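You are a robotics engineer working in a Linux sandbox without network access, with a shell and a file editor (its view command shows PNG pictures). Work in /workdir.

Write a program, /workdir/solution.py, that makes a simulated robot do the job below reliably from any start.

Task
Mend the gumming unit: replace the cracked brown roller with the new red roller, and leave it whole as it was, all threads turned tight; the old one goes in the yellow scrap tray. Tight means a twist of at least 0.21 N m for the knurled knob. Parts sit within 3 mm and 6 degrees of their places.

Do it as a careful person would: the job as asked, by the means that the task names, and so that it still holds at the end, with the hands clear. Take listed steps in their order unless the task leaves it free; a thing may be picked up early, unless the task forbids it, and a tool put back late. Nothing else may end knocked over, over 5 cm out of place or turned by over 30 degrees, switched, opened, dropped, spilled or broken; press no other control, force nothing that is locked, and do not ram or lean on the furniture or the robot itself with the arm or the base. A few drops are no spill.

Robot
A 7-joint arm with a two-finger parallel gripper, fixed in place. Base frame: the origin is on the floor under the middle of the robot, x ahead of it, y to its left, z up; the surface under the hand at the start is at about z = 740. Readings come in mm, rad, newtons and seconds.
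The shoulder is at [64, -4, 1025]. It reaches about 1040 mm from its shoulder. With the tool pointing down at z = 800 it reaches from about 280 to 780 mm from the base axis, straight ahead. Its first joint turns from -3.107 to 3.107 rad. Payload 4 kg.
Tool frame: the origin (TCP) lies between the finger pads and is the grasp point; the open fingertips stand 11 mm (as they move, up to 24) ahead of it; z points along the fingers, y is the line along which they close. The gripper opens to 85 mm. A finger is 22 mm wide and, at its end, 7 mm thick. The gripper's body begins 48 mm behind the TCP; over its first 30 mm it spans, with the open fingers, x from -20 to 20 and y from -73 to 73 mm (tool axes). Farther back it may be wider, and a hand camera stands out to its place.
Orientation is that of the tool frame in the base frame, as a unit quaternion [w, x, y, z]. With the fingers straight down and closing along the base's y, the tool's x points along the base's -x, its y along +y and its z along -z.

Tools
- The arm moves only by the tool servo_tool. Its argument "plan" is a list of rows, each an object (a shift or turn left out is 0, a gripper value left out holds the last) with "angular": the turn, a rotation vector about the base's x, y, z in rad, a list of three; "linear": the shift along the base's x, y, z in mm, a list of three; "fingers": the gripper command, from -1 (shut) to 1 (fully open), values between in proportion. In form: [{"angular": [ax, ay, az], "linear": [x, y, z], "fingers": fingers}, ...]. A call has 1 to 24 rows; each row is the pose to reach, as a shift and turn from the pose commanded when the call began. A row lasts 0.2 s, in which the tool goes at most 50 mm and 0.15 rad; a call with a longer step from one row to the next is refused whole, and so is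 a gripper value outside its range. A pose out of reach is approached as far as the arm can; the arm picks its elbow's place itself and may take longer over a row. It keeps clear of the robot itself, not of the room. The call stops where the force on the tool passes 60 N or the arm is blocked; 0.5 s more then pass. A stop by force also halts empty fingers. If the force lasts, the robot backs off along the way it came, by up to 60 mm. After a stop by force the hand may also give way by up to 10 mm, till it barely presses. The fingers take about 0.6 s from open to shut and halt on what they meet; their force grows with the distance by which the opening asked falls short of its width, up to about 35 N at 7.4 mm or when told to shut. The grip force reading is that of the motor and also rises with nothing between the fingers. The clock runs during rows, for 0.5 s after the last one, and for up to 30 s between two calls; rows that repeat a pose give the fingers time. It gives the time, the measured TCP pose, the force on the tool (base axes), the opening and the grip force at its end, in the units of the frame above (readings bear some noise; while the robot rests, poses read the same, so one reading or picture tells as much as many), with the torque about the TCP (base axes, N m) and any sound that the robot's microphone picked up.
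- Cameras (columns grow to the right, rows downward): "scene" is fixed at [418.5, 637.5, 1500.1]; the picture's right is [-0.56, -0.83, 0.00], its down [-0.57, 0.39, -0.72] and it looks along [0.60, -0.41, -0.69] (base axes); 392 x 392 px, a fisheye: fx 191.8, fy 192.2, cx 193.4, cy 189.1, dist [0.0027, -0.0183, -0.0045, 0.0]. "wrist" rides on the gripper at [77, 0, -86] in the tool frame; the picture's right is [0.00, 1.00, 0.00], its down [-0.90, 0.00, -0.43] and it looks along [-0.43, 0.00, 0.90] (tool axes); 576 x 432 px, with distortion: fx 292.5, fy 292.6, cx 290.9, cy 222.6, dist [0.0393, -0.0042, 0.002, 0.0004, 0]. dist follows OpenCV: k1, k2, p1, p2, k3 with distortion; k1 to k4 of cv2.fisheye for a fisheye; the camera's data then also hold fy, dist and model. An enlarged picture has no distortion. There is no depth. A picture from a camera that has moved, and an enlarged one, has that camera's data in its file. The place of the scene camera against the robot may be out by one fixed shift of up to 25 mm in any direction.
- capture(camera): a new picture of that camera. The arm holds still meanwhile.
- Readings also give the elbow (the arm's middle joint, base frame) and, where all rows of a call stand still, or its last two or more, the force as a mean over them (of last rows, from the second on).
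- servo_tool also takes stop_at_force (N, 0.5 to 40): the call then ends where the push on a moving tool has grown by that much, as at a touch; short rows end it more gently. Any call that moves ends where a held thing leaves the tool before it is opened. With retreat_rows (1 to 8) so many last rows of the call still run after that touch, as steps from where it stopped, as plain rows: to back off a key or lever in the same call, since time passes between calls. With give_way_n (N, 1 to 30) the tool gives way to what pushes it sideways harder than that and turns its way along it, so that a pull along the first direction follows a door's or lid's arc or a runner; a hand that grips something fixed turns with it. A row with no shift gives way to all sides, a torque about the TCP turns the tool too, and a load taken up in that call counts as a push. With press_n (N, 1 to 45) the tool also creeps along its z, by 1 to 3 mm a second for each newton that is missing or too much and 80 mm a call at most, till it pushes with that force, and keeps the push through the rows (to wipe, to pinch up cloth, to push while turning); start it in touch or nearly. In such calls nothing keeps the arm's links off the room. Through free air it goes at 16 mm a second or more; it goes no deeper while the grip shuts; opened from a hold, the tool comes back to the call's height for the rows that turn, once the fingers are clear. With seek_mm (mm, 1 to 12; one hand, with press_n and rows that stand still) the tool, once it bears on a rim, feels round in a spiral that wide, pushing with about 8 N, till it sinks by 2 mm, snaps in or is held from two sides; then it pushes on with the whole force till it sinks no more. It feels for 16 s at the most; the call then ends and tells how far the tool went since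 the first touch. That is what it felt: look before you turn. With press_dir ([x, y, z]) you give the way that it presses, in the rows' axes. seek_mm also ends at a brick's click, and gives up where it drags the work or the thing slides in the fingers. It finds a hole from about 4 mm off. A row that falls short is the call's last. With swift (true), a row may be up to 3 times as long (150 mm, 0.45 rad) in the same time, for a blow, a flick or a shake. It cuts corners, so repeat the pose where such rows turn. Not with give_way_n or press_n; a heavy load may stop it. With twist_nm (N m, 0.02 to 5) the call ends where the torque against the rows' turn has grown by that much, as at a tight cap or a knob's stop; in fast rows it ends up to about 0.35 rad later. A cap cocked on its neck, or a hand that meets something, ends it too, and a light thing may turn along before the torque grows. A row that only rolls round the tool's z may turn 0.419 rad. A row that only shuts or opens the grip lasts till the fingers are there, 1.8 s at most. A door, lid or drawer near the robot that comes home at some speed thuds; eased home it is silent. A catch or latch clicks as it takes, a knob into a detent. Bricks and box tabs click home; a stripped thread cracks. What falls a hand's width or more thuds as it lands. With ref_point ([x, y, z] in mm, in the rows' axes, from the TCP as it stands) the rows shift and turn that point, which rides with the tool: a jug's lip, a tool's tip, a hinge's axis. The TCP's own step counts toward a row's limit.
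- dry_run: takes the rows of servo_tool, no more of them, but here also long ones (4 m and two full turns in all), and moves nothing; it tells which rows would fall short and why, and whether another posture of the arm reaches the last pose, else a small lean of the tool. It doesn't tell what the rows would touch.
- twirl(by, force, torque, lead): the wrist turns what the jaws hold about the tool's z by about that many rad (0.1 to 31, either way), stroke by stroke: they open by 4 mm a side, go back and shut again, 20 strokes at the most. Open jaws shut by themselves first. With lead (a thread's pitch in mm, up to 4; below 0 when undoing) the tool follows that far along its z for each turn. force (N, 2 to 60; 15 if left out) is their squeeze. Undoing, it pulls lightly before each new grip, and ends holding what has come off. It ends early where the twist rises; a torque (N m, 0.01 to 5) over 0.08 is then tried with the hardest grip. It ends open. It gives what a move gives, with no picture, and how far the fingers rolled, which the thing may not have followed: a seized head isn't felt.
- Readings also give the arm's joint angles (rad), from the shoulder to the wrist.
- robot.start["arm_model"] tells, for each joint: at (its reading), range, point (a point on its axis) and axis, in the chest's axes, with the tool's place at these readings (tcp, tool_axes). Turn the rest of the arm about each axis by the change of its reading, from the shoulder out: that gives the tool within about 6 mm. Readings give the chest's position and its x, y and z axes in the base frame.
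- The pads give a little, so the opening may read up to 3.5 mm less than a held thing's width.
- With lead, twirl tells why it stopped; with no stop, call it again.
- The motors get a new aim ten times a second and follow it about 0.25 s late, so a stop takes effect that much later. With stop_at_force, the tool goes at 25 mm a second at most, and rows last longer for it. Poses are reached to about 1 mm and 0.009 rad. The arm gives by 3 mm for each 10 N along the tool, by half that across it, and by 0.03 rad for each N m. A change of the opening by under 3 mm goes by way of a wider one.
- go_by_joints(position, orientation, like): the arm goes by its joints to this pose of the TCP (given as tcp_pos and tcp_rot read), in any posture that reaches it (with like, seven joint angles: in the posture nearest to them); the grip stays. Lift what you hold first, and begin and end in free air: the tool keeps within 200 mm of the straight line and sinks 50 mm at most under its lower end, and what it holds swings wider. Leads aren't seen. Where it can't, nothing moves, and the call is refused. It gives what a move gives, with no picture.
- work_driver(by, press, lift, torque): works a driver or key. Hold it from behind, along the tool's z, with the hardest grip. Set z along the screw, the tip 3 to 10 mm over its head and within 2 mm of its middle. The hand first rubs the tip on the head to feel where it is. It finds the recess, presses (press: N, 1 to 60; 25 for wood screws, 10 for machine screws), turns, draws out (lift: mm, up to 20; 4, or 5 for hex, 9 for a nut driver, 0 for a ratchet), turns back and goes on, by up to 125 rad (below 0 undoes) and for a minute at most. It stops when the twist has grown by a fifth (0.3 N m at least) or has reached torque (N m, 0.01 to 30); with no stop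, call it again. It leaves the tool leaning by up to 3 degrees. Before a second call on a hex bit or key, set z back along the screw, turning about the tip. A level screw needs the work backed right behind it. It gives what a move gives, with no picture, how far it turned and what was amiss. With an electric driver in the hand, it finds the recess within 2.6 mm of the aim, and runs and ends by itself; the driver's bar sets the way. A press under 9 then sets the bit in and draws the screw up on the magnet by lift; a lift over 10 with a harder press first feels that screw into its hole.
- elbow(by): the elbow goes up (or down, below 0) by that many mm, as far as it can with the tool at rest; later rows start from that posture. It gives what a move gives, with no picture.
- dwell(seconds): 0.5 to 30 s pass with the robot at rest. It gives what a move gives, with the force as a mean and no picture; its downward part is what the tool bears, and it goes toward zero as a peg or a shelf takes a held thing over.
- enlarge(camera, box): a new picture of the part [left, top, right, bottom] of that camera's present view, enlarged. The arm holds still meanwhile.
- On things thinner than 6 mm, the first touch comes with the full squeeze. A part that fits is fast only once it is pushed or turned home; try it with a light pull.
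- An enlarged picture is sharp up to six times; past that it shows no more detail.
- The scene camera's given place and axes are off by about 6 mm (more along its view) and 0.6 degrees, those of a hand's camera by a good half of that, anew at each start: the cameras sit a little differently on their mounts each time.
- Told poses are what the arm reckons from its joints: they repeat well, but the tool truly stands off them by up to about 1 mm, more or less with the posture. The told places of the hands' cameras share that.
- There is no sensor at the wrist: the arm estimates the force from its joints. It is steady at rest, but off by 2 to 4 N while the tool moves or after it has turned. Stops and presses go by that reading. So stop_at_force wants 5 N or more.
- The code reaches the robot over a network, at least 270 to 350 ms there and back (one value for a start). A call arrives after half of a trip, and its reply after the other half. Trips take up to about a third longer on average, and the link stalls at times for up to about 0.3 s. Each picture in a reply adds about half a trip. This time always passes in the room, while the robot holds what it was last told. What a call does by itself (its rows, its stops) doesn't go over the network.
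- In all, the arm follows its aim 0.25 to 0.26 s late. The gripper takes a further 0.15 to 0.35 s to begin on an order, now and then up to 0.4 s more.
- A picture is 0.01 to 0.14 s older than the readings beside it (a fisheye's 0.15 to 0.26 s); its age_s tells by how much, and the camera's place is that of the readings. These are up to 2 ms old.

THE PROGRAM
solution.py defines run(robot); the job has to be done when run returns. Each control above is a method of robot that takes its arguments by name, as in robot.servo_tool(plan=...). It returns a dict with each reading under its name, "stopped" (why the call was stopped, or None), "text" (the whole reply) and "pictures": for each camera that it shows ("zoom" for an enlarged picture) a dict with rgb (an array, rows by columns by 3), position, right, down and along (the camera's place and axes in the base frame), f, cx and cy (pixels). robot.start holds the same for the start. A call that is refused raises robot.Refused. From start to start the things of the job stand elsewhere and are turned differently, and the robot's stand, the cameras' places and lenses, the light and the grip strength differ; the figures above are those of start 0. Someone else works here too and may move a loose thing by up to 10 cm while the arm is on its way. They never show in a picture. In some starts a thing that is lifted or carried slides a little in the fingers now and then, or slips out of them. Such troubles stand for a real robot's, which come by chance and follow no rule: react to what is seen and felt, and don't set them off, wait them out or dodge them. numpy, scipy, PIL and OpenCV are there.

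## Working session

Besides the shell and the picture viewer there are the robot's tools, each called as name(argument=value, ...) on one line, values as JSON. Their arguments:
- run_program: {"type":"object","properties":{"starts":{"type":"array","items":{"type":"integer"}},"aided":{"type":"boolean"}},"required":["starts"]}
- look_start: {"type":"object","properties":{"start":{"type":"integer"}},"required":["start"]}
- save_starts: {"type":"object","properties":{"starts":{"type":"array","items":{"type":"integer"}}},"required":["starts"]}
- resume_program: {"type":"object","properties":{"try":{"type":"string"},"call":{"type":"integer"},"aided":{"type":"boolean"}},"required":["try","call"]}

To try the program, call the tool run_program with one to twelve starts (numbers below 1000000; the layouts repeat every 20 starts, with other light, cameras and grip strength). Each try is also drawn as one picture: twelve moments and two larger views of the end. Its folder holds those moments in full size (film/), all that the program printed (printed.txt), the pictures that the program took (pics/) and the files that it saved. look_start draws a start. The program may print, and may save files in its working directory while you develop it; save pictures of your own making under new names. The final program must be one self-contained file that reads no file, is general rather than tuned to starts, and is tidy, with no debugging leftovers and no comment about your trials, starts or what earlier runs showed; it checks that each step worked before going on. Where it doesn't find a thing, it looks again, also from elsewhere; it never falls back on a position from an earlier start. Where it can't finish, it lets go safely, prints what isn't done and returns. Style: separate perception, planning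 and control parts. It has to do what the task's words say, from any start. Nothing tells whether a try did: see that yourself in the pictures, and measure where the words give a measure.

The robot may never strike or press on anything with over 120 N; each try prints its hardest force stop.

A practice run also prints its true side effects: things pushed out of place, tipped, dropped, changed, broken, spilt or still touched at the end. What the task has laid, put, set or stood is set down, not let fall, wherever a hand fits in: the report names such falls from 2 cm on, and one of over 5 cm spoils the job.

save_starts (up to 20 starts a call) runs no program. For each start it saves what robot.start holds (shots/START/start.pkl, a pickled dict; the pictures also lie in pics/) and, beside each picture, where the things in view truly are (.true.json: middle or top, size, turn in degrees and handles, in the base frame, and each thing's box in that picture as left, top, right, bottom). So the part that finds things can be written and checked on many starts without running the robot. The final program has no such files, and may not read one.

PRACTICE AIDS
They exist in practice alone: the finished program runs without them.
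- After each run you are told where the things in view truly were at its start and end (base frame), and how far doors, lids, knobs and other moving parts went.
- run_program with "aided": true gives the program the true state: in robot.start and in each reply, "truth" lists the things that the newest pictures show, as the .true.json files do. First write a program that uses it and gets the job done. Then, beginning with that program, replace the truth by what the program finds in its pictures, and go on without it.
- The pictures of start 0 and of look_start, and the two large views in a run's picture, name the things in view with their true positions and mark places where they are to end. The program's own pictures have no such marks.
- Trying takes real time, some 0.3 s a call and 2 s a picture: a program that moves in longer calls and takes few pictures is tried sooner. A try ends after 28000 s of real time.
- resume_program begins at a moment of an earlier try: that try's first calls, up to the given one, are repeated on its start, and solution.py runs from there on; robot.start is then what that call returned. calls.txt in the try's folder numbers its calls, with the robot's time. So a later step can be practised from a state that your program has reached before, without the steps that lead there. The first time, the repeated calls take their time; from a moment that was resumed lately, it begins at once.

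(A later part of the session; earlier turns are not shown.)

```bash
cd /workdir && cat runs/038_start116/log.txt | head -150; cat runs/038_start116/printed.txt | head -40
```

```text
   0.0 ATTEMPT find the unit, the red roller and the tray
   0.0 STATE 0
   1.1   > servo   2 [ 0.   0.  45.2] [0. 0. 0.]  -> [460.0, 16.3, 1160.4] F [0.6, 0.0, 0.8] Mz 0.02 w 85.2 j3/7 1.566 2.578 
   9.6   > go_by   0 [] []  -> [529.4, 20.0, 1159.8] F [-0.2, 0.4, -4.9] Mz 1.11 w 85.2 j3/7 -0.024 0.009 
   9.6 SEARCH frame
  11.1   > servo   3 [ 0.2 -0.   0.2] [ 0.   -0.   -0.01]  -> [529.4, 20.0, 1159.7] F [0.2, 0.8, -5.2] Mz 1.04 w 85.2 j3/7 -0.024 -0.005 
  11.1   fit v0 FRAME up1 sup 0.81 at [ 579.42 -139.41  740.28] yaw -0.002 d [-0.04  5.55  0.28] r[ 0.  0. -2.] 
  11.1   fit v0 FRAME up1 sup 0.70 at [ 579.45 -139.49  740.18] yaw 3.139 d [ 0.02 -5.47  0.18] r[ 0.  0. -2.] 
  11.1 CALIBRATE
  17.7   > servo   17 [  50.  -140.4 -131.2] [ 0.31  0.32 -1.59]  -> [579.6, -120.6, 1028.7] F [0.4, 0.1, -2.6] Mz 0.74 w 85.2 j3/7 0.271 -1.248 
  22.4   > servo   16 [ -67.4 -123.8 -124.3] [-0.23 -0.23  1.56]  -> [512.6, -244.1, 905.4] F [-0.1, 0.1, -4.7] Mz 1.02 w 85.2 j3/7 -0.223 0.635 
  25.4   > servo   6 [ 44.3 104.8 104.3] [-0.   0.3  0. ]  -> [556.8, -139.6, 1009.1] F [0.2, 0.6, -4.9] Mz 0.78 w 85.2 j3/7 -0.155 0.213 
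  28.1   > servo   6 [-19.2 105.1 -88.1] [-0.  0. -0.]  -> [537.2, -34.2, 920.9] F [-0.3, 0.7, -4.0] Mz 0.69 w 85.2 j3/7 -0.166 -0.009 
  32.7   > servo   16 [  41.8 -184.9   92.8] [ 0.23 -0.24  1.56]  -> [579.1, -219.3, 1013.4] F [0.1, 0.0, -3.4] Mz 0.73 w 85.2 j3/7 -0.592 1.88 
  32.7   fit v1 FRAME up1 sup 0.87 at [ 579.9  -141.17  740.05] yaw -0.002 d [ 0.49 -1.76  0.05] r[0. 0. 0.] mount [ 2.83 -1.03 -0.39] r[ 0. -2.  0.]
  32.7   fit v1 FRAME up1 sup 0.87 at [ 579.91 -141.2   740.06] yaw -0.002 d [ 0.01 -0.03  0.  ] r[ 0.  0. -0.] mount [ 0.05 -0.02 -0.01] r[-0. -0.  0.]
  32.7 SEARCH scrap tray
  43.2   > servo   14 [-84.6  78.2 141.4] [-0.    0.   -1.57]  -> [494.8, -141.2, 1155.1] F [-0.5, 0.2, -4.2] Mz 0.94 w 85.2 j3/7 -0.38 0.339 
  43.2   fit v6 TRAY up1 sup 0.67 at [640.32 199.76 739.3 ] yaw -3.126 d [ 1.98 -3.96 -0.76] r[ 0.  0. 16.] 
  43.2 SEARCH red roller
  45.8   > servo   3 [-0.1  0.1 -0. ] [0. 0. 0.]  -> [494.7, -141.2, 1155.1] F [-0.5, 0.3, -4.1] Mz 0.92 w 85.2 j3/7 -0.38 0.339 
  45.8   fit v7 ROLLER up1 sup 0.75 at [ 522.84 -415.68  764.02] yaw 2.088 d [ 8.09 -0.35  1.96] r[ 0.  0. -2.] 
  45.8   fit v7 ROLLER up1 sup 0.63 at [ 522.46 -409.28  772.7 ] yaw 2.087 d [  1.66   4.79 -15.36] r[ 0.  0. -3.] 
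  45.8   fit v7 ROLLER up1 sup 0.61 at [ 527.19 -380.09  823.37] yaw 2.093 d [11.55 -5.22  7.31] r[0. 0. 3.] 
  45.8   fit v7 ROLLER up1 sup 0.58 at [ 535.5  -381.55  843.62] yaw 2.084 d [-7.88 -2.5  -2.44] r[ 0.  0. -6.] 
  45.8 INSPECT red roller
  50.0   > servo   8 [  60.9 -224.1 -121. ] [-0.05  0.3   0.37]  -> [555.3, -364.9, 1034.0] F [-0.9, -0.9, -3.6] Mz 0.75 w 85.2 j3/7 -0.311 0.911 
  55.2   > servo   18 [-79.3 -88.5  -0. ] [-0.   0.  -2.2]  -> [476.3, -453.4, 1034.5] F [-0.7, 0.2, -2.4] Mz 0.5 w 85.2 j3/7 0.117 -0.963 
  55.2   fit v8 ROLLER up1 sup 0.90 at [ 523.45 -415.53  763.58] yaw 2.089 d [-0.18 -0.6  -0.44] r[0. 0. 0.] 
  55.2   fit v8 ROLLER up1 sup 0.90 at [ 523.45 -415.54  763.6 ] yaw 2.089 d [-0.23 -0.33 -0.92] r[-0. -2. -0.] 
  55.2 INSPECTED True red roller kind 0  (array([ 523.45, -415.54,  763.6 ]), 120, np.float64(0.0)) true ([524.0, -414.0, 764.0], 120.0, 0) v8
  55.2 SURVEY
  61.2   > servo   18 [ 18.3 312.5 120.8] [-0.28 -0.21  1.81]  -> [494.6, -140.9, 1155.2] F [-0.3, 0.3, -5.0] Mz 0.91 w 85.2 j3/7 -0.316 0.349 
  61.2   fit v10 FRAME up1 sup 0.78 at [ 580.   -141.4   740.62] yaw -0.002 d [ 0.08 -0.2   0.56] r[0. 0. 1.] 
  61.2 ATTEMPT take off the left knob
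  61.2 STATE 24
  61.2 SURVEY
  65.7   > servo   3 [-0.  -0.  -0.1] [-0.  0.  0.]  -> [494.7, -141.0, 1155.0] F [-0.6, 0.3, -4.8] Mz 0.98 w 85.2 j3/7 -0.316 0.347 
  65.7   fit v11 FRAME up1 sup 0.80 at [ 579.99 -141.41  740.49] yaw -0.001 d [ 0.08 -0.2   0.44] r[0. 0. 1.] 
  65.7 TAKE left knob
  70.0   > servo   9 [  58.6  104.9 -243.5] [0.  0.3 0. ]  -> [553.3, -35.8, 911.0] F [-0.7, 0.1, -3.4] Mz 0.81 w 41.9 j3/7 -0.319 -0.099 
  70.0   fit v12 FRAME up1 sup 0.86 at [ 579.97 -141.03  740.52] yaw -0.001 d [0.06 0.17 0.46] r[0. 0. 1.] 
  70.0   fit v12 KNOB up1 sup 0.85 at [552.94 -36.01 840.28] yaw -0.001 d [-0.17 -0.02 -0.23] r[0. 0. 0.] 
  70.0 LIFT left knob
  72.5   > servo   1 [-0.3  0.   0. ] [ 0. -0.  0.]  -> [553.3, -35.9, 911.1] F [-0.8, 0.2, -3.3] Mz 0.83 w 41.9 j3/7 -0.319 -0.099 
  75.3   > servo   9 [  0.    0.  -43.6] [-0. -0.  0.] {'stop_at_force': 7} -> [552.8, -35.9, 867.8] F [1.1, 0.0, -1.1] Mz 0.12 w 41.9 j3/7 -0.298 -0.117 
  77.4   > servo   2 [0. 0. 0.] [0. 0. 0.]  -> [552.7, -35.4, 867.9] F [1.0, 1.0, -0.7] Mz 0.03 w 27.9 j3/7 -0.3 -0.117 
  77.4 UNSCREW
 154.5   > twirl -31.41592653589793 0.8 0 [] []  -> [554.0, -35.1, 871.4] F [2.0, -0.9, 4.0] Mz -0.82 w 41.5 j3/7 -0.963 2.946 ['fingers rolled: -16.057', 'strokes: 6']
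 224.8   > twirl -31.41592653589793 0.8 0 [] []  -> [553.8, -35.7, 874.2] F [1.1, -0.1, 5.4] Mz -0.92 w 41.5 j3/7 -0.955 2.974 ['fingers rolled: -12.566', 'strokes: 5']
 277.1   > twirl -31.41592653589793 0.8 0 [] []  -> [553.5, -35.3, 881.2] F [1.1, -1.0, 4.0] Mz -1.09 w 27.9 j3/7 -1.004 2.955 ['fingers rolled: -9.425', 'strokes: 4', 'stopped: it has come off its thread and is still held']
 278.9   > servo   5 [ 0.   0.  17.2] [0. 0. 0.] {'stop_at_force': 12} -> [553.7, -36.0, 899.2] F [-0.3, 0.2, 1.0] Mz -0.08 w 27.9 j3/7 -1.021 2.974 
 280.1   > servo   1 [0.  0.  6.6] [0. 0. 0.]  -> [553.3, -36.2, 905.5] F [-0.4, 0.3, -0.1] Mz -0.02 w 27.9 j3/7 -1.026 2.981 
 280.1 ALIGN left knob
 285.1   > servo   20 [-146.7    3.7    0. ] [ 0.01  0.   -2.79]  -> [407.0, -31.8, 905.7] F [-0.8, 2.0, -5.3] Mz 1.0 w 27.9 j3/7 -0.386 0.627 
 287.4   > servo   7 [-36.7   0.9   0. ] [ 0.  -0.  -0.7]  -> [370.3, -30.4, 905.5] F [-0.7, 1.7, -5.2] Mz 1.03 w 27.9 j3/7 -0.241 0.021 
 287.4   fit v13 KNOB up1 sup 0.85 at [369.79 -31.35 903.09] yaw -3.139 d [-0.37 -0.2   2.79] r[-0. -4.  0.] 
 287.4 GRIP [-0.37 -0.2   2.79] r[-0. -4.  0.] aim-pose [ 0.07 -0.16 -0.25] r[-0. -3. -3.]
 287.4 LOWER
 289.2   > servo   1 [ 0.3 -0.4  0. ] [-0.   -0.01 -0.  ]  -> [370.9, -31.6, 905.4] F [-1.3, 0.9, -5.4] Mz 0.93 w 27.9 j3/7 -0.239 0.021 
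 291.2   > servo   6 [  0.    0.  -86.9] [-0.  0.  0.]  -> [370.2, -31.0, 818.3] F [-0.6, 1.4, -4.1] Mz 1.17 w 27.9 j3/7 -0.206 -0.091 
 293.8   > servo   8 [  0.1   0.  -37. ] [-0.  0.  0.] {'stop_at_force': 8} -> [370.4, -31.3, 781.4] F [-0.5, -0.9, -1.2] Mz 0.06 w 27.9 j3/7 -0.148 -0.126 
 296.8   > servo   13 [  0.   0. -20.] [ 0. -0.  0.] {'stop_at_force': 5.5} -> [370.5, -31.9, 769.8] F [-0.2, 0.9, 0.6] Mz -0.08 w 27.9 j3/7 -0.129 -0.133 ['stopped in row 10: TOUCH']
 296.8 GAP -0.52 left knob
 298.6   > servo   2 [0. 0. 0.] [0. 0. 0.]  -> [370.6, -31.1, 769.8] F [-0.2, 0.8, -0.2] Mz -0.12 w 41.5 j3/7 -0.113 -0.147 
 299.9   > servo   2 [ 0.  0. 20.] [0. 0. 0.]  -> [369.5, -31.3, 789.7] F [0.2, 0.0, 0.6] Mz -0.16 w 41.5 j3/7 -0.145 -0.129 
 301.6   > servo   4 [  0.    0.  115.2] [0. 0. 0.]  -> [370.4, -31.0, 904.9] F [0.7, 1.5, 0.4] Mz -0.34 w 41.5 j3/7 -0.251 -0.002 
 303.1   > servo   3 [0. 0. 0.] [0. 0. 0.]  -> [370.5, -31.0, 904.7] F [0.5, 0.9, 0.2] Mz -0.24 w 41.5 j3/7 -0.251 -0.002 
 303.1   fit v14 KNOB up1 sup 0.86 at [369.69 -32.46 739.93] yaw -0.004 d [-0.46 -0.83 -0.12] r[0. 0. 0.] 
 303.1 ATTEMPT take off the right knob
 303.1 STATE 48
 303.1 SURVEY
 306.5   > servo   9 [ 124.1 -110.   250.5] [ 0.  -0.3  0. ]  -> [494.5, -141.2, 1155.5] F [-0.9, 1.1, -0.9] Mz -0.05 w 84.9 j3/7 -0.141 0.387 
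 306.5   fit v15 FRAME up1 sup 0.76 at [ 579.65 -141.27  741.07] yaw -0.001 d [-0.32 -0.24  0.55] r[ 0.  0. -0.] 
 306.5 TAKE right knob
 311.1   > servo   10 [  58.3 -105.  -243.5] [ 0.12  0.29 -0.78]  -> [553.0, -246.2, 911.7] F [0.0, 1.1, 0.9] Mz -0.13 w 42.5 j3/7 0.026 -0.311 
 311.1   fit v16 FRAME up1 sup 0.80 at [ 579.93 -141.    740.33] yaw -0.003 d [-0.04  0.03 -0.18] r[ 0.  0. -2.] 
 311.1   fit v16 KNOB up1 sup 0.75 at [ 552.53 -245.9   840.21] yaw -0.003 d [-0.1   0.02 -0.12] r[0. 0. 0.] 
 311.1 LIFT right knob
 313.5   > servo   1 [-0.4  0.2  0. ] [ 0. -0. -0.]  -> [552.1, -246.3, 911.9] F [-0.2, 1.1, 0.7] Mz -0.16 w 42.5 j3/7 0.026 -0.309 
 316.4   > servo   9 [  0.    0.  -44.2] [ 0. -0. -0.] {'stop_at_force': 7} -> [552.4, -246.6, 867.5] F [0.1, -0.2, 0.1] Mz 0.22 w 42.5 j3/7 0.026 -0.305 
 318.1   > servo   2 [0. 0. 0.] [0. 0. 0.]  -> [553.4, -245.7, 867.9] F [1.4, 1.0, 0.8] Mz 0.22 w 27.6 j3/7 0.026 -0.305 
 318.1 UNSCREW
 395.8   > twirl -31.41592653589793 0.8 0 [] []  -> [554.1, -245.9, 870.9] F [1.9, -1.7, 3.1] Mz -0.6 w 41.2 j3/7 -0.747 2.901 ['fingers rolled: -16.232', 'strokes: 6']
 466.9   > twirl -31.41592653589793 0.8 0 [] []  -> [553.3, -246.0, 872.4] F [1.8, -1.6, 2.7] Mz -0.54 w 40.3 j3/7 -0.724 2.918 ['fingers rolled: -12.566', 'strokes: 5']
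 518.9   > twirl -31.41592653589793 0.8 0 [] []  -> [553.7, -245.9, 879.4] F [1.4, -1.6, 3.1] Mz -0.69 w 26.7 j3/7 -0.709 2.916 ['fingers rolled: -9.425', 'strokes: 4', 'stopped: it has come off its thread and is still held']
 520.9   > servo   5 [ 0.   0.  17.1] [ 0. -0.  0.] {'stop_at_force': 12} -> [554.0, -245.9, 896.8] F [-0.1, -0.2, -1.2] Mz -0.04 w 26.7 j3/7 -0.719 2.929 
 522.0   > servo   1 [0.  0.  8.5] [ 0. -0.  0.]  -> [553.7, -246.0, 905.5] F [-0.1, -0.9, -0.6] Mz -0.08 w 26.7 j3/7 -0.723 2.934 
 522.0 ALIGN right knob
 526.9   > servo   20 [-184.6   33.5    0. ] [ 0.   -0.01 -2.72]  -> [369.5, -212.4, 905.1] F [-1.0, -0.3, -4.4] Mz 0.56 w 26.7 j3/7 -0.089 0.703 
 528.5   > servo   3 [-9.2  1.7  0. ] [-0.   -0.   -0.14]  -> [360.1, -210.6, 905.2] F [-0.9, 0.4, -5.3] Mz 0.65 w 26.7 j3/7 -0.058 0.599 
 528.5   fit v17 KNOB up1 sup 0.87 at [ 360.11 -211.28  904.16] yaw -3.136 d [ 0.25 -0.22  1.01] r[-0. -6.  0.] 
 528.5 GRIP [ 0.25 -0.22  1.01] r[-0. -6.  0.] aim-pose [ 0.11 -0.06 -0.1 ] r[ 0.  1. -4.]
 528.5 LOWER
 530.3   > servo   1 [-0.4 -0.3  0. ] [ 0.   -0.01 -0.  ]  -> [360.1, -210.6, 905.1] F [-0.6, 0.5, -5.6] Mz 0.62 w 26.7 j3/7 -0.056 0.592 
 532.4   > servo   6 [  0.    0.  -88.1] [-0. -0.  0.]  -> [359.8, -211.0, 816.9] F [-2.1, 0.7, -3.5] Mz 0.81 w 26.7 j3/7 -0.042 0.581 
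 535.0   > servo   8 [ -0.1   0.  -37. ] [0. 0. 0.] {'stop_at_force': 8} -> [359.6, -211.1, 780.0] F [1.6, 1.0, 0.1] Mz 0.01 w 26.7 j3/7 -0.035 0.578 
 538.1   > servo   13 [  0.   0. -20.] [-0.  0. -0.] {'stop_at_force': 5.5} -> [358.9, -211.3, 768.3] F [-1.1, 0.0, 0.1] Mz -0.03 w 26.7 j3/7 -0.033 0.578 ['stopped in row 11: TOUCH']
 538.1 GAP -0.69 right knob
 539.8   > servo   2 [0. 0. 0.] [0. 0. 0.]  -> [359.0, -211.4, 768.3] F [-1.2, -0.2, -0.4] Mz -0.04 w 42.5 j3/7 -0.033 0.578 
 541.1   > servo   2 [ 0.  0. 20.] [0. 0. 0.]  -> [359.8, -210.9, 788.1] F [-1.3, -0.7, -0.2] Mz -0.26 w 42.5 j3/7 -0.037 0.578 
 543.0   > servo   4 [  0.    0.  116.7] [0. 0. 0.]  -> [359.5, -210.8, 905.1] F [0.0, -1.0, -1.4] Mz -0.18 w 42.5 j3/7 -0.054 0.593 
 544.5   > servo   3 [0. 0. 0.] [0. 0. 0.]  -> [359.4, -210.8, 904.7] F [0.1, -0.6, -1.0] Mz -0.15 w 42.5 j3/7 -0.054 0.593 
 544.5   fit v18 KNOB up1 sup 0.85 at [ 358.7  -212.46  740.26] yaw -0.004 d [-0.51 -1.32 -0.26] r[0. 0. 0.] 
 544.5 ATTEMPT take off the left keeper
 544.5 STATE 72
 544.5 SURVEY
 547.9   > servo   9 [135.   70.1 250.4] [ 0.   -0.29 -0.  ]  -> [494.9, -140.9, 1154.9] F [-0.1, 0.9, -1.6] Mz -0.01 w 85.2 j3/7 -0.133 0.382 
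 547.9   fit v19 FRAME up1 sup 0.76 at [ 579.95 -141.24  740.88] yaw -0.003 d [ 0.02 -0.24  0.54] r[0. 0. 0.] 
 547.9 TAKE left keeper
 552.0   > servo   9 [  85.6  104.8 -250.1] [ 0.   0.3 -0. ]  -> [580.3, -35.8, 904.9] F [-0.8, -0.4, -0.4] Mz -0.08 w 29.4 j3/7 -0.166 -0.024 
 552.0   fit v20 FRAME up1 sup 0.88 at [ 580.16 -141.03  740.38] yaw -0.001 d [ 0.23 -0.03  0.04] r[0. 0. 2.] 
 552.0   fit v20 KEEPER up1 sup 0.90 at [580.19 -36.05 826.6 ] yaw -0.001 d [-0.04 -0.02  0.23] r[0. 0. 0.] 
 552.0 LIFT left keeper
 554.5   > servo   1 [-0.1 -0.1  0. ] [0. 0. 0.]  -> [580.3, -35.9, 905.2] F [-1.1, 0.1, -0.4] Mz -0.08 w 29.4 j3/7 -0.168 -0.017 
 557.4   > servo   10 [  0.    0.  -46.4] [0. 0. 0.] {'stop_at_force': 7} -> [580.0, -36.3, 858.6] F [-1.0, -1.7, -0.3] Mz 0.12 w 29.4 j3/7 -0.157 -0.024 
 559.1   > servo   2 [0. 0. 0.] [0. 0. 0.]  -> [580.0, -35.8, 858.9] F [-0.7, 0.5, 0.2] Mz -0.03 w 15.5 j3/7 -0.157 -0.024 
 561.7   > servo   8 [ 0.   0.  30.8] [0. 0. 0.] {'stop_at_force': 12} -> [580.5, -36.7, 889.8] F [1.5, 0.9, 0.2] Mz -0.18 w 15.5 j3/7 -0.162 -0.017 
 562.8   > servo   1 [ 0.   0.  15.7] [0. 0. 0.]  -> [579.7, -36.7, 905.0] F [1.9, 0.8, 0.8] Mz 0.0 w 15.5 j3/7 -0.164 -0.012 
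 562.8 ALIGN left keeper
 564.8   > servo   6 [-149.8   55.5    0. ] [ 0.  0. -0.]  -> [430.0, 19.1, 905.0] F [1.0, 0.2, 0.7] Mz -0.05 w 15.5 j3/7 -0.194 -0.134 
 564.8   fit v21 KEEPER up1 sup 0.89 at [430.36  18.69 904.35] yaw -3.140 d [ 0.48 -0.17  0.69] r[-0. -1.  1.] 
 564.8 GRIP [ 0.48 -0.17  0.69] r[-0. -1.  1.] aim-pose [-0.26  0.22 -0.  ] r[ 0.  1. -5.]
 564.8 LOWER
 566.6   > servo   1 [-0.4 -0.1  0. ] [-0. -0. -0.]  -> [430.1, 19.2, 904.9] F [0.9, 0.4, 1.0] Mz -0.05 w 15.5 j3/7 -0.19 -0.143 
 568.7   > servo   6 [  0.   0. -84.] [-0.  0.  0.]  -> [429.5, 19.5, 821.3] F [1.5, 1.5, 1.6] Mz -0.02 w 15.5 j3/7 -0.152 -0.187 
 571.2   > servo   8 [  0.1  -0.1 -37.1] [-0.  0.  0.] {'stop_at_force': 8} -> [429.8, 18.7, 783.6] F [0.5, -0.1, -1.3] Mz 0.18 w 15.5 j3/7 -0.124 -0.204 
 574.1   > servo   13 [  0.   0. -20.] [0. 0. 0.] {'stop_at_force': 5.5} -> [430.0, 18.9, 772.4] F [-0.6, 0.1, 1.7] Mz -0.03 w 15.5 j3/7 -0.113 -0.208 ['stopped in row 10: TOUCH']
 574.1 GAP -0.57 left keeper
 575.8   > servo   2 [0. 0. 0.] [0. 0. 0.]  -> [430.0, 18.9, 772.4] F [-0.5, 0.1, 1.5] Mz -0.05 w 30.4 j3/7 -0.113 -0.209 
 577.1   > servo   2 [ 0.  0. 20.] [0. 0. 0.]  -> [430.0, 18.8, 792.6] F [-1.3, -1.6, -0.7] Mz -0.3 w 30.4 j3/7 -0.129 -0.199 
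 578.8   > servo   4 [  0.    0.  112.6] [0. 0. 0.]  -> [429.9, 19.2, 905.3] F [0.4, -0.7, -0.5] Mz -0.28 w 30.4 j3/7 -0.182 -0.138 
 580.3   > servo   3 [0. 0. 0.] [0. 0. 0.]  -> [429.9, 19.3, 905.0] F [0.8, -0.8, -0.9] Mz -0.23 w 30.4 j3/7 -0.18 -0.138 
 580.3   fit v22 KEEPER up1 sup 0.90 at [430.4   17.88 740.11] yaw -0.008 d [-0.11 -1.19 -0.23] r[ 0.  0. -3.] 
 580.3 ATTEMPT take off the right keeper
 580.3 STATE 92
 580.3 SURVEY
 583.9   > servo   9 [  64.8 -160.2  250.3] [-0.  -0.3  0. ]  -> [494.7, -141.2, 1155.5] F [0.4, -0.8, -1.5] Mz 0.03 w 85.2 j3/7 -0.051 0.398 
 583.9   fit v23 FRAME up1 sup 0.80 at [ 580.16 -141.6   740.17] yaw -0.000 d [ 0.   -0.57 -0.21] r[0. 0. 1.] 
 583.9 TAKE right keeper
 587.9   > servo   9 [  85.4 -105.  -250.4] [ 0.   0.3 -0. ]  -> [579.6, -246.0, 904.8] F [-0.6, -0.1, -0.1] Mz -0.27 w 30.4 j3/7 0.014 0.456 
 587.9   fit v24 FRAME up1 sup 0.89 at [ 580.07 -141.07  740.36] yaw -0.003 d [-0.09 -0.04 -0.01] r[ 0.  0. -2.] 
 587.9   fit v24 KEEPER up1 sup 0.89 at [ 579.82 -246.    826.56] yaw -0.003 d [0.03 0.06 0.19] r[0. 0. 0.] 
 587.9 LIFT right keeper
 590.2   > servo   1 [-0.1  0.   0. ] [-0. -0. -0.]  -> [579.5, -245.9, 904.9] F [-0.6, -0.2, -0.1] Mz -0.26 w 30.4 j3/7 0.017 0.447 
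 593.1   > servo   10 [  0.    0.  -46.4] [-0. -0. -0.] {'stop_at_force': 7} -> [579.9, -246.0, 858.9] F [0.2, 0.0, 0.5] Mz 0.27 w 30.4 j3/7 0.016 0.449 
 594.8   > servo   2 [0. 0. 0.] [0. 0. 0.]  -> [579.9, -245.9, 859.1] F [0.5, 0.3, 1.2] Mz 0.26 w 15.5 j3/7 0.016 0.449 
 597.3   > servo   8 [ 0.   0.  30.8] [-0.  0.  0.] {'stop_at_force': 12} -> [579.7, -246.4, 889.6] F [0.0, 0.0, -1.9] Mz -0.29 w 15.5 j3/7 0.016 0.449 
 598.4   > servo   1 [ 0.   0.  15.7] [-0.  0.  0.]  -> [579.6, -246.2, 905.4] F [-0.8, -0.6, -2.1] Mz -0.24 w 15.5 j3/7 0.016 0.449 
 598.4 ALIGN right keeper
take off the right keeper: it slipped out of the fingers
put the brown roller in the scrap tray: it slipped out of the fingers
fit the red roller: it slipped out of the fingers
fit the red roller: it slipped out of the fingers
fit the right keeper: the fingers shut to 0.0 mm, not on the part
The unit is mended.
```

```bash
cd /workdir && grep -n "ATTEMPT fit the right keeper" runs/038_start116/log.txt; awk '/ATTEMPT fit the right keeper/{f=1} f' runs/038_start116/log.txt | head -60; echo ------; cat runs/038_start121/printed.txt | head; sed -n 150,200p runs/038_start116/log.txt
```

```text
443: 920.9 ATTEMPT fit the right keeper
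 920.9 ATTEMPT fit the right keeper
 920.9 STATE 264
 920.9 TAKE right keeper
 926.0   > servo   16 [-240.5 -130.7    0.1] [0.24 0.24 1.55]  -> [339.5, -272.9, 904.8] F [1.2, -0.9, 0.2] Mz 0.09 w 30.1 j3/7 -0.318 0.625 
 926.0   fit v69 KEEPER up1 sup 0.87 at [ 340.21 -272.11  740.14] yaw -0.003 d [0.33 0.3  0.09] r[0. 0. 0.] 
 927.9   > servo   1 [0.5 0.5 0.1] [-0.  0.  0.]  -> [340.2, -271.7, 905.6] F [1.0, -1.1, 0.7] Mz 0.02 w 30.1 j3/7 -0.316 0.616 
 929.6   > servo   4 [  0.   0. -89.] [ 0.  0. -0.]  -> [340.2, -272.1, 816.7] F [0.2, -0.7, -0.1] Mz 0.03 w 30.1 j3/7 -0.248 0.548 
 929.6   fit v70 KEEPER up1 sup 0.93 at [ 340.52 -272.06  740.4 ] yaw -0.003 d [0.32 0.05 0.26] r[0. 0. 0.] 
 929.6 LIFT right keeper
 931.4   > servo   1 [0.3 0.  0. ] [ 0.  0. -0.]  -> [340.3, -272.1, 816.8] F [0.1, -0.6, -0.2] Mz 0.07 w 30.1 j3/7 -0.248 0.548 
 934.1   > servo   9 [  0.    0.  -43.9] [-0.  0. -0.] {'stop_at_force': 7} -> [340.4, -271.9, 772.4] F [-0.4, -2.1, 1.5] Mz 0.07 w 30.1 j3/7 -0.201 0.517 
 935.8   > servo   2 [0. 0. 0.] [0. 0. 0.]  -> [340.5, -272.0, 772.5] F [-0.4, -1.9, 1.5] Mz 0.04 w 0.0 j3/7 -0.201 0.517 
 935.8 TROUBLE in lift the fingers shut to 0.0 mm, not on the part
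 935.8 TROUBLE in take the fingers shut to 0.0 mm, not on the part
 935.8 RECOVER
 935.8 STATE 272
 937.7   > servo   2 [0. 0. 0.] [0. 0. 0.]  -> [340.5, -272.0, 772.5] F [-0.4, -1.6, 1.1] Mz 0.02 w 30.1 j3/7 -0.201 0.517 
 939.8   > servo   5 [  0.    0.  132.7] [0. 0. 0.]  -> [340.8, -272.1, 905.5] F [-0.1, -0.9, 0.4] Mz -0.07 w 30.1 j3/7 -0.298 0.623 
 939.8 TAKE right keeper
 942.0   > servo   6 [-46.3   0.1 150.5] [-0.  -0.3  0. ]  -> [294.2, -271.8, 1055.8] F [0.6, -0.1, -0.7] Mz 0.0 w 85.2 j3/7 -0.279 1.185 
 944.7   > servo   6 [  71.3   -0.2 -150.6] [ 0.   0.3 -0. ]  -> [365.7, -271.9, 905.0] F [-0.1, -0.3, 0.3] Mz -0.06 w 30.4 j3/7 -0.332 0.56 
 944.7   fit v72 KEEPER up1 sup 0.07 at [ 345.68 -273.94  740.39] yaw -0.003 d [ 5.16 -1.87 -0.01] r[ 0.  0. -1.] 
 944.7 SEARCH frame
 948.0   > servo   8 [166.3 144.1 130.1] [-0.04 -0.3  -0.26]  -> [532.1, -127.7, 1035.5] F [0.4, 0.1, -0.4] Mz 0.03 w 85.2 j3/7 -0.36 -0.11 
 948.0   fit v73 FRAME up1 sup 0.91 at [ 580.3  -141.28  739.99] yaw -0.001 d [-0.13 -0.18 -0.01] r[0. 0. 1.] 
 948.0 SEARCH right keeper
 951.5   > servo   8 [-208.9 -127.3   -0.1] [ 0.   -0.   -0.51]  -> [323.0, -255.5, 1035.0] F [0.7, 0.2, 0.3] Mz -0.19 w 85.2 j3/7 -0.086 0.005 
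 951.5   fit v74 KEEPER up1 sup 0.90 at [ 426.23 -277.85  740.5 ] yaw 0.009 d [ 1.32 -0.97  0.44] r[ 0.  0. 11.] 
 951.5   fit v74 KEEPER up1 sup 0.51 at [ 518.33 -156.29  738.56] yaw -1.577 d [-1.58 -1.08 -1.5 ] r[ 0.  0. -3.] 
 951.5   fit v74 KEEPER up1 sup 0.52 at [ 518.75 -125.32  737.87] yaw -1.577 d [-1.05 -0.66 -2.19] r[ 0.  0. -3.] 
 951.5   fit v74 KEEPER up1 sup 0.71 at [ 427.21 -381.3   737.37] yaw 1.161 d [ 0.12  1.33 -2.68] r[  0.   0. -59.] 
 951.5   fit v74 KEEPER up1 sup 0.71 at [ 408.1  -421.11  742.88] yaw 1.154 d [-1.66  2.38  2.83] r[  0.   0. -65.] 
 951.5   fit v74 KEEPER up1 sup 0.43 at [ 199.76 -221.41  739.08] yaw -0.655 d [ 2.14  1.1  -0.98] r[ 0.  0. 45.] 
 951.5   fit v74 KEEPER up1 sup 0.38 at [ 176.97 -202.82  740.1 ] yaw -0.500 d [0.14 0.77 0.04] r[  0.   0. 114.] 
 951.5   fit v74 KEEPER up1 sup 0.34 at [ 518.16 -210.74  738.68] yaw -1.577 d [ 0.38 -1.25 -1.37] r[ 0.  0. -4.] 
 951.5   fit v74 KEEPER up1 sup 0.34 at [ 518.49 -189.35  738.07] yaw -1.577 d [-0.02 -0.92 -1.99] r[ 0.  0. -4.] 
 951.5   fit v74 KEEPER up1 sup 0.35 at [ 518.6  -178.6   738.05] yaw -1.568 d [-0.27 -0.81 -2.01] r[0. 0. 5.] 
 951.5   fit v74 KEEPER up1 sup 0.45 at [ 419.53 -401.09  741.05] yaw 1.085 d [-0.67 -2.26  0.99] r[ 0.  0. 40.] 
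 951.5   fit v74 KEEPER up1 sup 0.46 at [ 425.77 -471.04  739.62] yaw -0.470 d [ 1.49 -1.15 -0.44] r[  0.   0. -31.] 
 951.5   fit v74 KEEPER up1 sup 0.63 at [ 580.34 -247.88  821.57] yaw -0.001 d [ 0.15 -1.59 -4.42] r[  -0. -176.    0.] 
 951.5   fit v74 KEEPER up1 sup 0.52 at [ 579.9  -249.32  831.47] yaw -0.001 d [-0.3  -3.03 -1.52] r[  -0. -134.    0.] 
 951.5   fit v74 KEEPER up1 sup 0.49 at [ 583.46 -249.4   837.18] yaw -0.001 d [ 3.27 -3.11 -2.81] r[-0. -4. -0.] 
 951.5   fit v74 KEEPER up1 sup 0.52 at [ 580.92 -249.67  848.68] yaw -0.001 d [ 0.72 -3.39  1.69] r[ 0. 27. -0.] 
 951.5   fit v74 KEEPER up1 sup 0.60 at [ 579.01 -243.15  854.45] yaw -0.001 d [-1.18  3.13  0.46] r[ 0. 24.  0.] 
 951.5 INSPECT right keeper
 961.7   > servo   13 [172.2  10.8 -11.6] [0.05 0.31 1.21]  -> [495.4, -244.8, 1023.6] F [0.5, -0.9, 1.7] Mz -0.22 w 85.2 j3/7 -0.311 0.843 
 966.8   > servo   18 [ -82.6 -108.7   -0. ] [ 0.   0.  -2.2]  -> [413.0, -353.0, 1023.4] F [1.2, 0.3, 2.6] Mz -0.31 w 85.2 j3/7 0.204 -0.881 
 966.8   fit v75 KEEPER up1 sup 0.85 at [ 425.55 -277.58  740.69] yaw 0.005 d [-0.68  0.27 -2.37] r[-5.  0. -4.] 
 966.8   fit v75 KEEPER up-0 sup 0.76 at [ 425.42 -278.69  739.  ] yaw 1.576 d [-0.84  0.82 -4.06] r[  1. 148.  -4.] 
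 966.8 INSPECTED True right keeper kind 0  (array([ 425.55, -277.58,  740.06]), 0, np.float64(0.0)) true ([426.0, -276.0, 747.0], -90.0, 0) v75
 972.1   > servo   17 [-33.5  75.3  31.7] [-0.26 -0.22  1.74]  -> [379.0, -277.9, 1055.2] F [0.2, -0.3, -1.2] Mz -0.01 w 85.2 j3/7 -0.07 0.977 
 974.9   > servo   6 [  71.4    0.4 -150.2] [-0.   0.3  0. ]  -> [450.6, -276.9, 904.7] F [-0.7, -0.1, 1.7] Mz -0.07 w 30.4 j3/7 -0.073 0.592 
 974.9   fit v78 KEEPER up1 sup 0.87 at [ 425.69 -277.52  740.47] yaw 0.006 d [0.14 0.06 0.41] r[0. 0. 1.] 
 976.6   > servo   1 [ 0.1 -0.1  0.1] [-0. -0. -0.]  -> [450.5, -276.9, 905.0] F [-1.0, 0.0, 1.7] Mz -0.09 w 30.4 j3/7 -0.073 0.592 
 978.5   > servo   5 [  0.    0.  -93.5] [-0.  0.  0.]  -> [450.5, -277.9, 811.4] F [0.6, -0.2, 1.2] Mz -0.09 w 30.4 j3/7 -0.061 0.585 
 978.5   fit v79 KEEPER up1 sup 0.92 at [ 425.82 -277.16  740.38] yaw 0.006 d [ 0.14  0.36 -0.09] r[ 0.  0. -0.] 
 978.5 LIFT right keeper
 980.4   > servo   1 [0.2 0.5 0. ] [-0.  0. -0.]  -> [450.6, -277.9, 811.5] F [0.3, -0.4, 1.2] Mz -0.1 w 30.4 j3/7 -0.061 0.585 
 983.1   > servo   9 [  0.    0.  -43.6] [-0.  0.  0.] {'stop_at_force': 7} -> [451.2, -277.1, 767.7] F [0.8, 0.6, 0.5] Mz 0.11 w 30.1 j3/7 -0.054 0.579 
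 984.9   > servo   2 [0. 0. 0.] [0. 0. 0.]  -> [451.2, -277.1, 767.8] F [0.6, 0.3, 0.7] Mz 0.14 w 15.5 j3/7 -0.054 0.579 
------
fit the blue roller: it slipped out of the fingers
fit the left keeper: the fingers shut to 0.0 mm, not on the part
The unit is mended.
 598.4 ALIGN right keeper
 600.9   > servo   8 [-239.8  -24.9    0. ] [-0. -0.  0.]  -> [340.1, -271.0, 905.4] F [-0.7, 0.6, -0.2] Mz -0.2 w 15.5 j3/7 0.028 0.78 
 600.9   fit v25 KEEPER up1 sup 0.88 at [ 339.91 -271.55  904.73] yaw 3.133 d [ 0.07 -0.23  0.82] r[0. 2. 2.] 
 600.9 GRIP [ 0.07 -0.23  0.82] r[0. 2. 2.] aim-pose [ 0.02  0.09 -0.27] r[ 1. -1.  4.]
 600.9 LOWER
 602.6   > servo   1 [-0.1 -0.2  0. ] [-0.  0.  0.]  -> [340.3, -271.1, 905.3] F [-0.8, 0.5, -0.2] Mz -0.23 w 15.5 j3/7 0.026 0.787 
 604.7   > servo   6 [  0.   0. -84.] [0. 0. 0.]  -> [340.0, -271.0, 820.8] F [-0.5, -0.1, -0.4] Mz -0.08 w 15.5 j3/7 0.021 0.796 
 607.4   > servo   8 [  0.   -0.  -36.9] [-0.  0. -0.] {'stop_at_force': 8} -> [340.5, -271.3, 784.0] F [-0.2, -0.5, 0.2] Mz 0.06 w 0.0 j3/7 0.017 0.799 ['stopped in row 8: the held thing left the tool']
 607.4 TROUBLE in lower it slipped out of the fingers
 607.4 RECOVER
 607.4 STATE 106
 609.5   > servo   5 [  0.   0. 121.] [0. 0. 0.]  -> [340.1, -271.1, 905.5] F [-1.0, 0.2, -2.8] Mz -0.07 w 0.0 j3/7 0.024 0.787 
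 609.5 SEARCH frame
 612.3   > servo   9 [191.  143.4 130.1] [-0.04 -0.3  -0.27]  -> [531.9, -128.3, 1034.9] F [0.5, 0.1, -1.6] Mz -0.05 w 84.9 j3/7 -0.031 -0.005 
 612.3   fit v26 FRAME up1 sup 0.91 at [ 580.23 -141.15  740.06] yaw -0.001 d [ 0.16 -0.09 -0.3 ] r[0. 0. 2.] 
 612.3 SEARCH right keeper
 615.7   > servo   8 [-208.1 -126.5    0.1] [-0.  -0.  -0.5]  -> [323.5, -254.2, 1035.5] F [1.0, 0.3, -1.0] Mz -0.02 w 84.9 j3/7 0.213 -0.009 
 615.7   fit v27 KEEPER up1 sup 0.90 at [ 340.9  -272.58  741.24] yaw -0.002 d [-1.58 -1.1   1.19] r[ 0.  0. -4.] 
 615.7   fit v27 KEEPER up1 sup 0.51 at [ 519.54 -125.53  736.92] yaw -1.567 d [-2.45 -1.43 -3.14] r[0. 0. 2.] 
 615.7   fit v27 KEEPER up1 sup 0.74 at [ 405.43 -415.99  742.83] yaw 1.157 d [-2.16  2.99  2.77] r[  0.   0. -66.] 
 615.7   fit v27 KEEPER up1 sup 0.46 at [ 199.81 -220.41  738.97] yaw -0.661 d [ 1.56 -0.56 -1.09] r[ 0.  0. 36.] 
 615.7   fit v27 KEEPER up1 sup 0.43 at [ 519.41 -156.12  737.39] yaw 1.568 d [-0.14  1.57 -2.67] r[ 0.  0. -4.] 
 615.7   fit v27 KEEPER up1 sup 0.64 at [ 425.54 -375.18  739.53] yaw 1.237 d [ 0.9   1.32 -0.53] r[ 0.  0. 13.] 
 615.7   fit v27 KEEPER up1 sup 0.64 at [ 427.57 -366.9   740.31] yaw 1.168 d [-1.85  1.8   0.26] r[ 0.  0. 32.] 
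 615.7   fit v27 KEEPER up1 sup 0.43 at [ 449.89 -346.74  740.35] yaw 0.532 d [-1.9  -0.82  0.29] r[  0.   0. -81.] 
 615.7   fit v27 KEEPER up1 sup 0.44 at [ 181.56 -232.75  738.94] yaw -1.245 d [ 2.27 -4.15 -1.12] r[ 0.  0. 62.] 
 615.7   fit v27 KEEPER up1 sup 0.44 at [ 416.61 -395.83  741.86] yaw 1.088 d [-1.29 -1.47  1.8 ] r[ 0.  0. 39.] 
 615.7   fit v27 KEEPER up1 sup 0.70 at [ 448.1  -372.03  737.99] yaw 0.670 d [-1.17 -2.36 -2.07] r[  0.   0. -30.] 
 615.7   fit v27 KEEPER up1 sup 0.38 at [ 517.31 -210.46  739.27] yaw 1.519 d [ 1.5   0.3  -0.79] r[ 0.  0. 34.] 
 615.7   fit v27 KEEPER up1 sup 0.67 at [ 580.71 -247.71  821.92] yaw -0.001 d [ 0.6  -1.56 -4.15] r[  -0. -183.    0.] 
 615.7   fit v27 KEEPER up1 sup 0.51 at [ 580.75 -248.35  825.6 ] yaw -0.001 d [ 0.63 -2.19 -7.46] r[ 0. 39.  0.] 
 615.7   fit v27 KEEPER up1 sup 0.49 at [ 583.03 -249.54  840.91] yaw -0.001 d [ 2.91 -3.38  0.85] r[ -0. -97.  -0.] 
 615.7   fit v27 KEEPER up1 sup 0.56 at [ 578.56 -246.66  848.95] yaw -0.001 d [-1.56 -0.51  1.89] r[ -0. -62.   0.] 
 615.7   fit v27 KEEPER up1 sup 0.50 at [ 580.43 -243.25  853.91] yaw -0.001 d [ 0.31  2.91 -0.16] r[ 0. 51.  0.] 
 615.7 INSPECT right keeper
 627.7   > servo   12 [ 89.7   6.6 -11.4] [0.07 0.31 1.09]  -> [413.4, -247.6, 1024.0] F [1.2, -0.2, -0.7] Mz -0.01 w 84.9 j3/7 0.122 0.981 
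 632.8   > servo   18 [-95.  -97.9  -0.1] [ 0.   0.  -2.2]  -> [318.1, -346.4, 1023.8] F [1.1, -1.5, 1.1] Mz -0.37 w 84.9 j3/7 0.602 -0.738 
 632.8   fit v28 KEEPER up1 sup 0.86 at [ 339.88 -272.4   740.5 ] yaw -0.003 d [-1.02  0.18 -2.55] r[-4.  1. -0.] 
 632.8   fit v28 KEEPER up-0 sup 0.71 at [ 340.24 -273.17  740.19] yaw 1.568 d [-0.59  0.66 -2.87] r[ -2. 110.  -1.] 
 632.8 INSPECTED True right keeper kind 0  (array([ 339.88, -272.4 ,  740.06]), 0, np.float64(0.0)) true ([341.0, -271.0, 747.0], -90.0, 0) v28
 632.8 ATTEMPT take off the blue roller
 632.8 STATE 115
 632.8 SURVEY
 638.4   > servo   18 [176.6 204.8 131.2] [-0.28 -0.21  1.85]  -> [494.8, -140.8, 1155.3] F [1.0, 0.4, -1.9] Mz 0.02 w 84.9 j3/7 0.201 0.44 
 638.4   fit v30 FRAME up1 sup 0.85 at [ 579.88 -141.46  740.33] yaw -0.002 d [-0.35 -0.31  0.27] r[ 0.  0. -1.] 
 638.4 TAKE blue roller
 643.5   > servo   14 [  85.4   -0.8 -250.1] [ 0.   -0.   -1.57]  -> [579.9, -141.8, 904.5] F [0.4, -1.3, -1.1] Mz -0.2 w 53.9 j3/7 0.469 -1.381 
 643.5   fit v31 FRAME up1 sup 0.84 at [ 580.25 -140.93  740.  ] yaw -0.002 d [ 0.02  0.23 -0.06] r[ 0.  0. -1.] 
 643.5   fit v31 ROLLER up1 sup 0.78 at [ 580.21 -140.96  813.66] yaw 1.569 d [-0.03  0.04 -0.34] r[0. 0. 0.] 
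 646.0   > servo   1 [0.1 0.2 0.2] [-0.  0. -0.]  -> [579.8, -141.8, 904.6] F [0.2, -1.5, -1.2] Mz -0.2 w 53.9 j3/7 0.469 -1.381 
 647.5   > servo   3 [  0.   0. -36.] [-0. -0.  0.]  -> [579.7, -141.7, 868.9] F [1.5, -2.1, -1.2] Mz -0.25 w 53.9 j3/7 0.461 -1.389 
```

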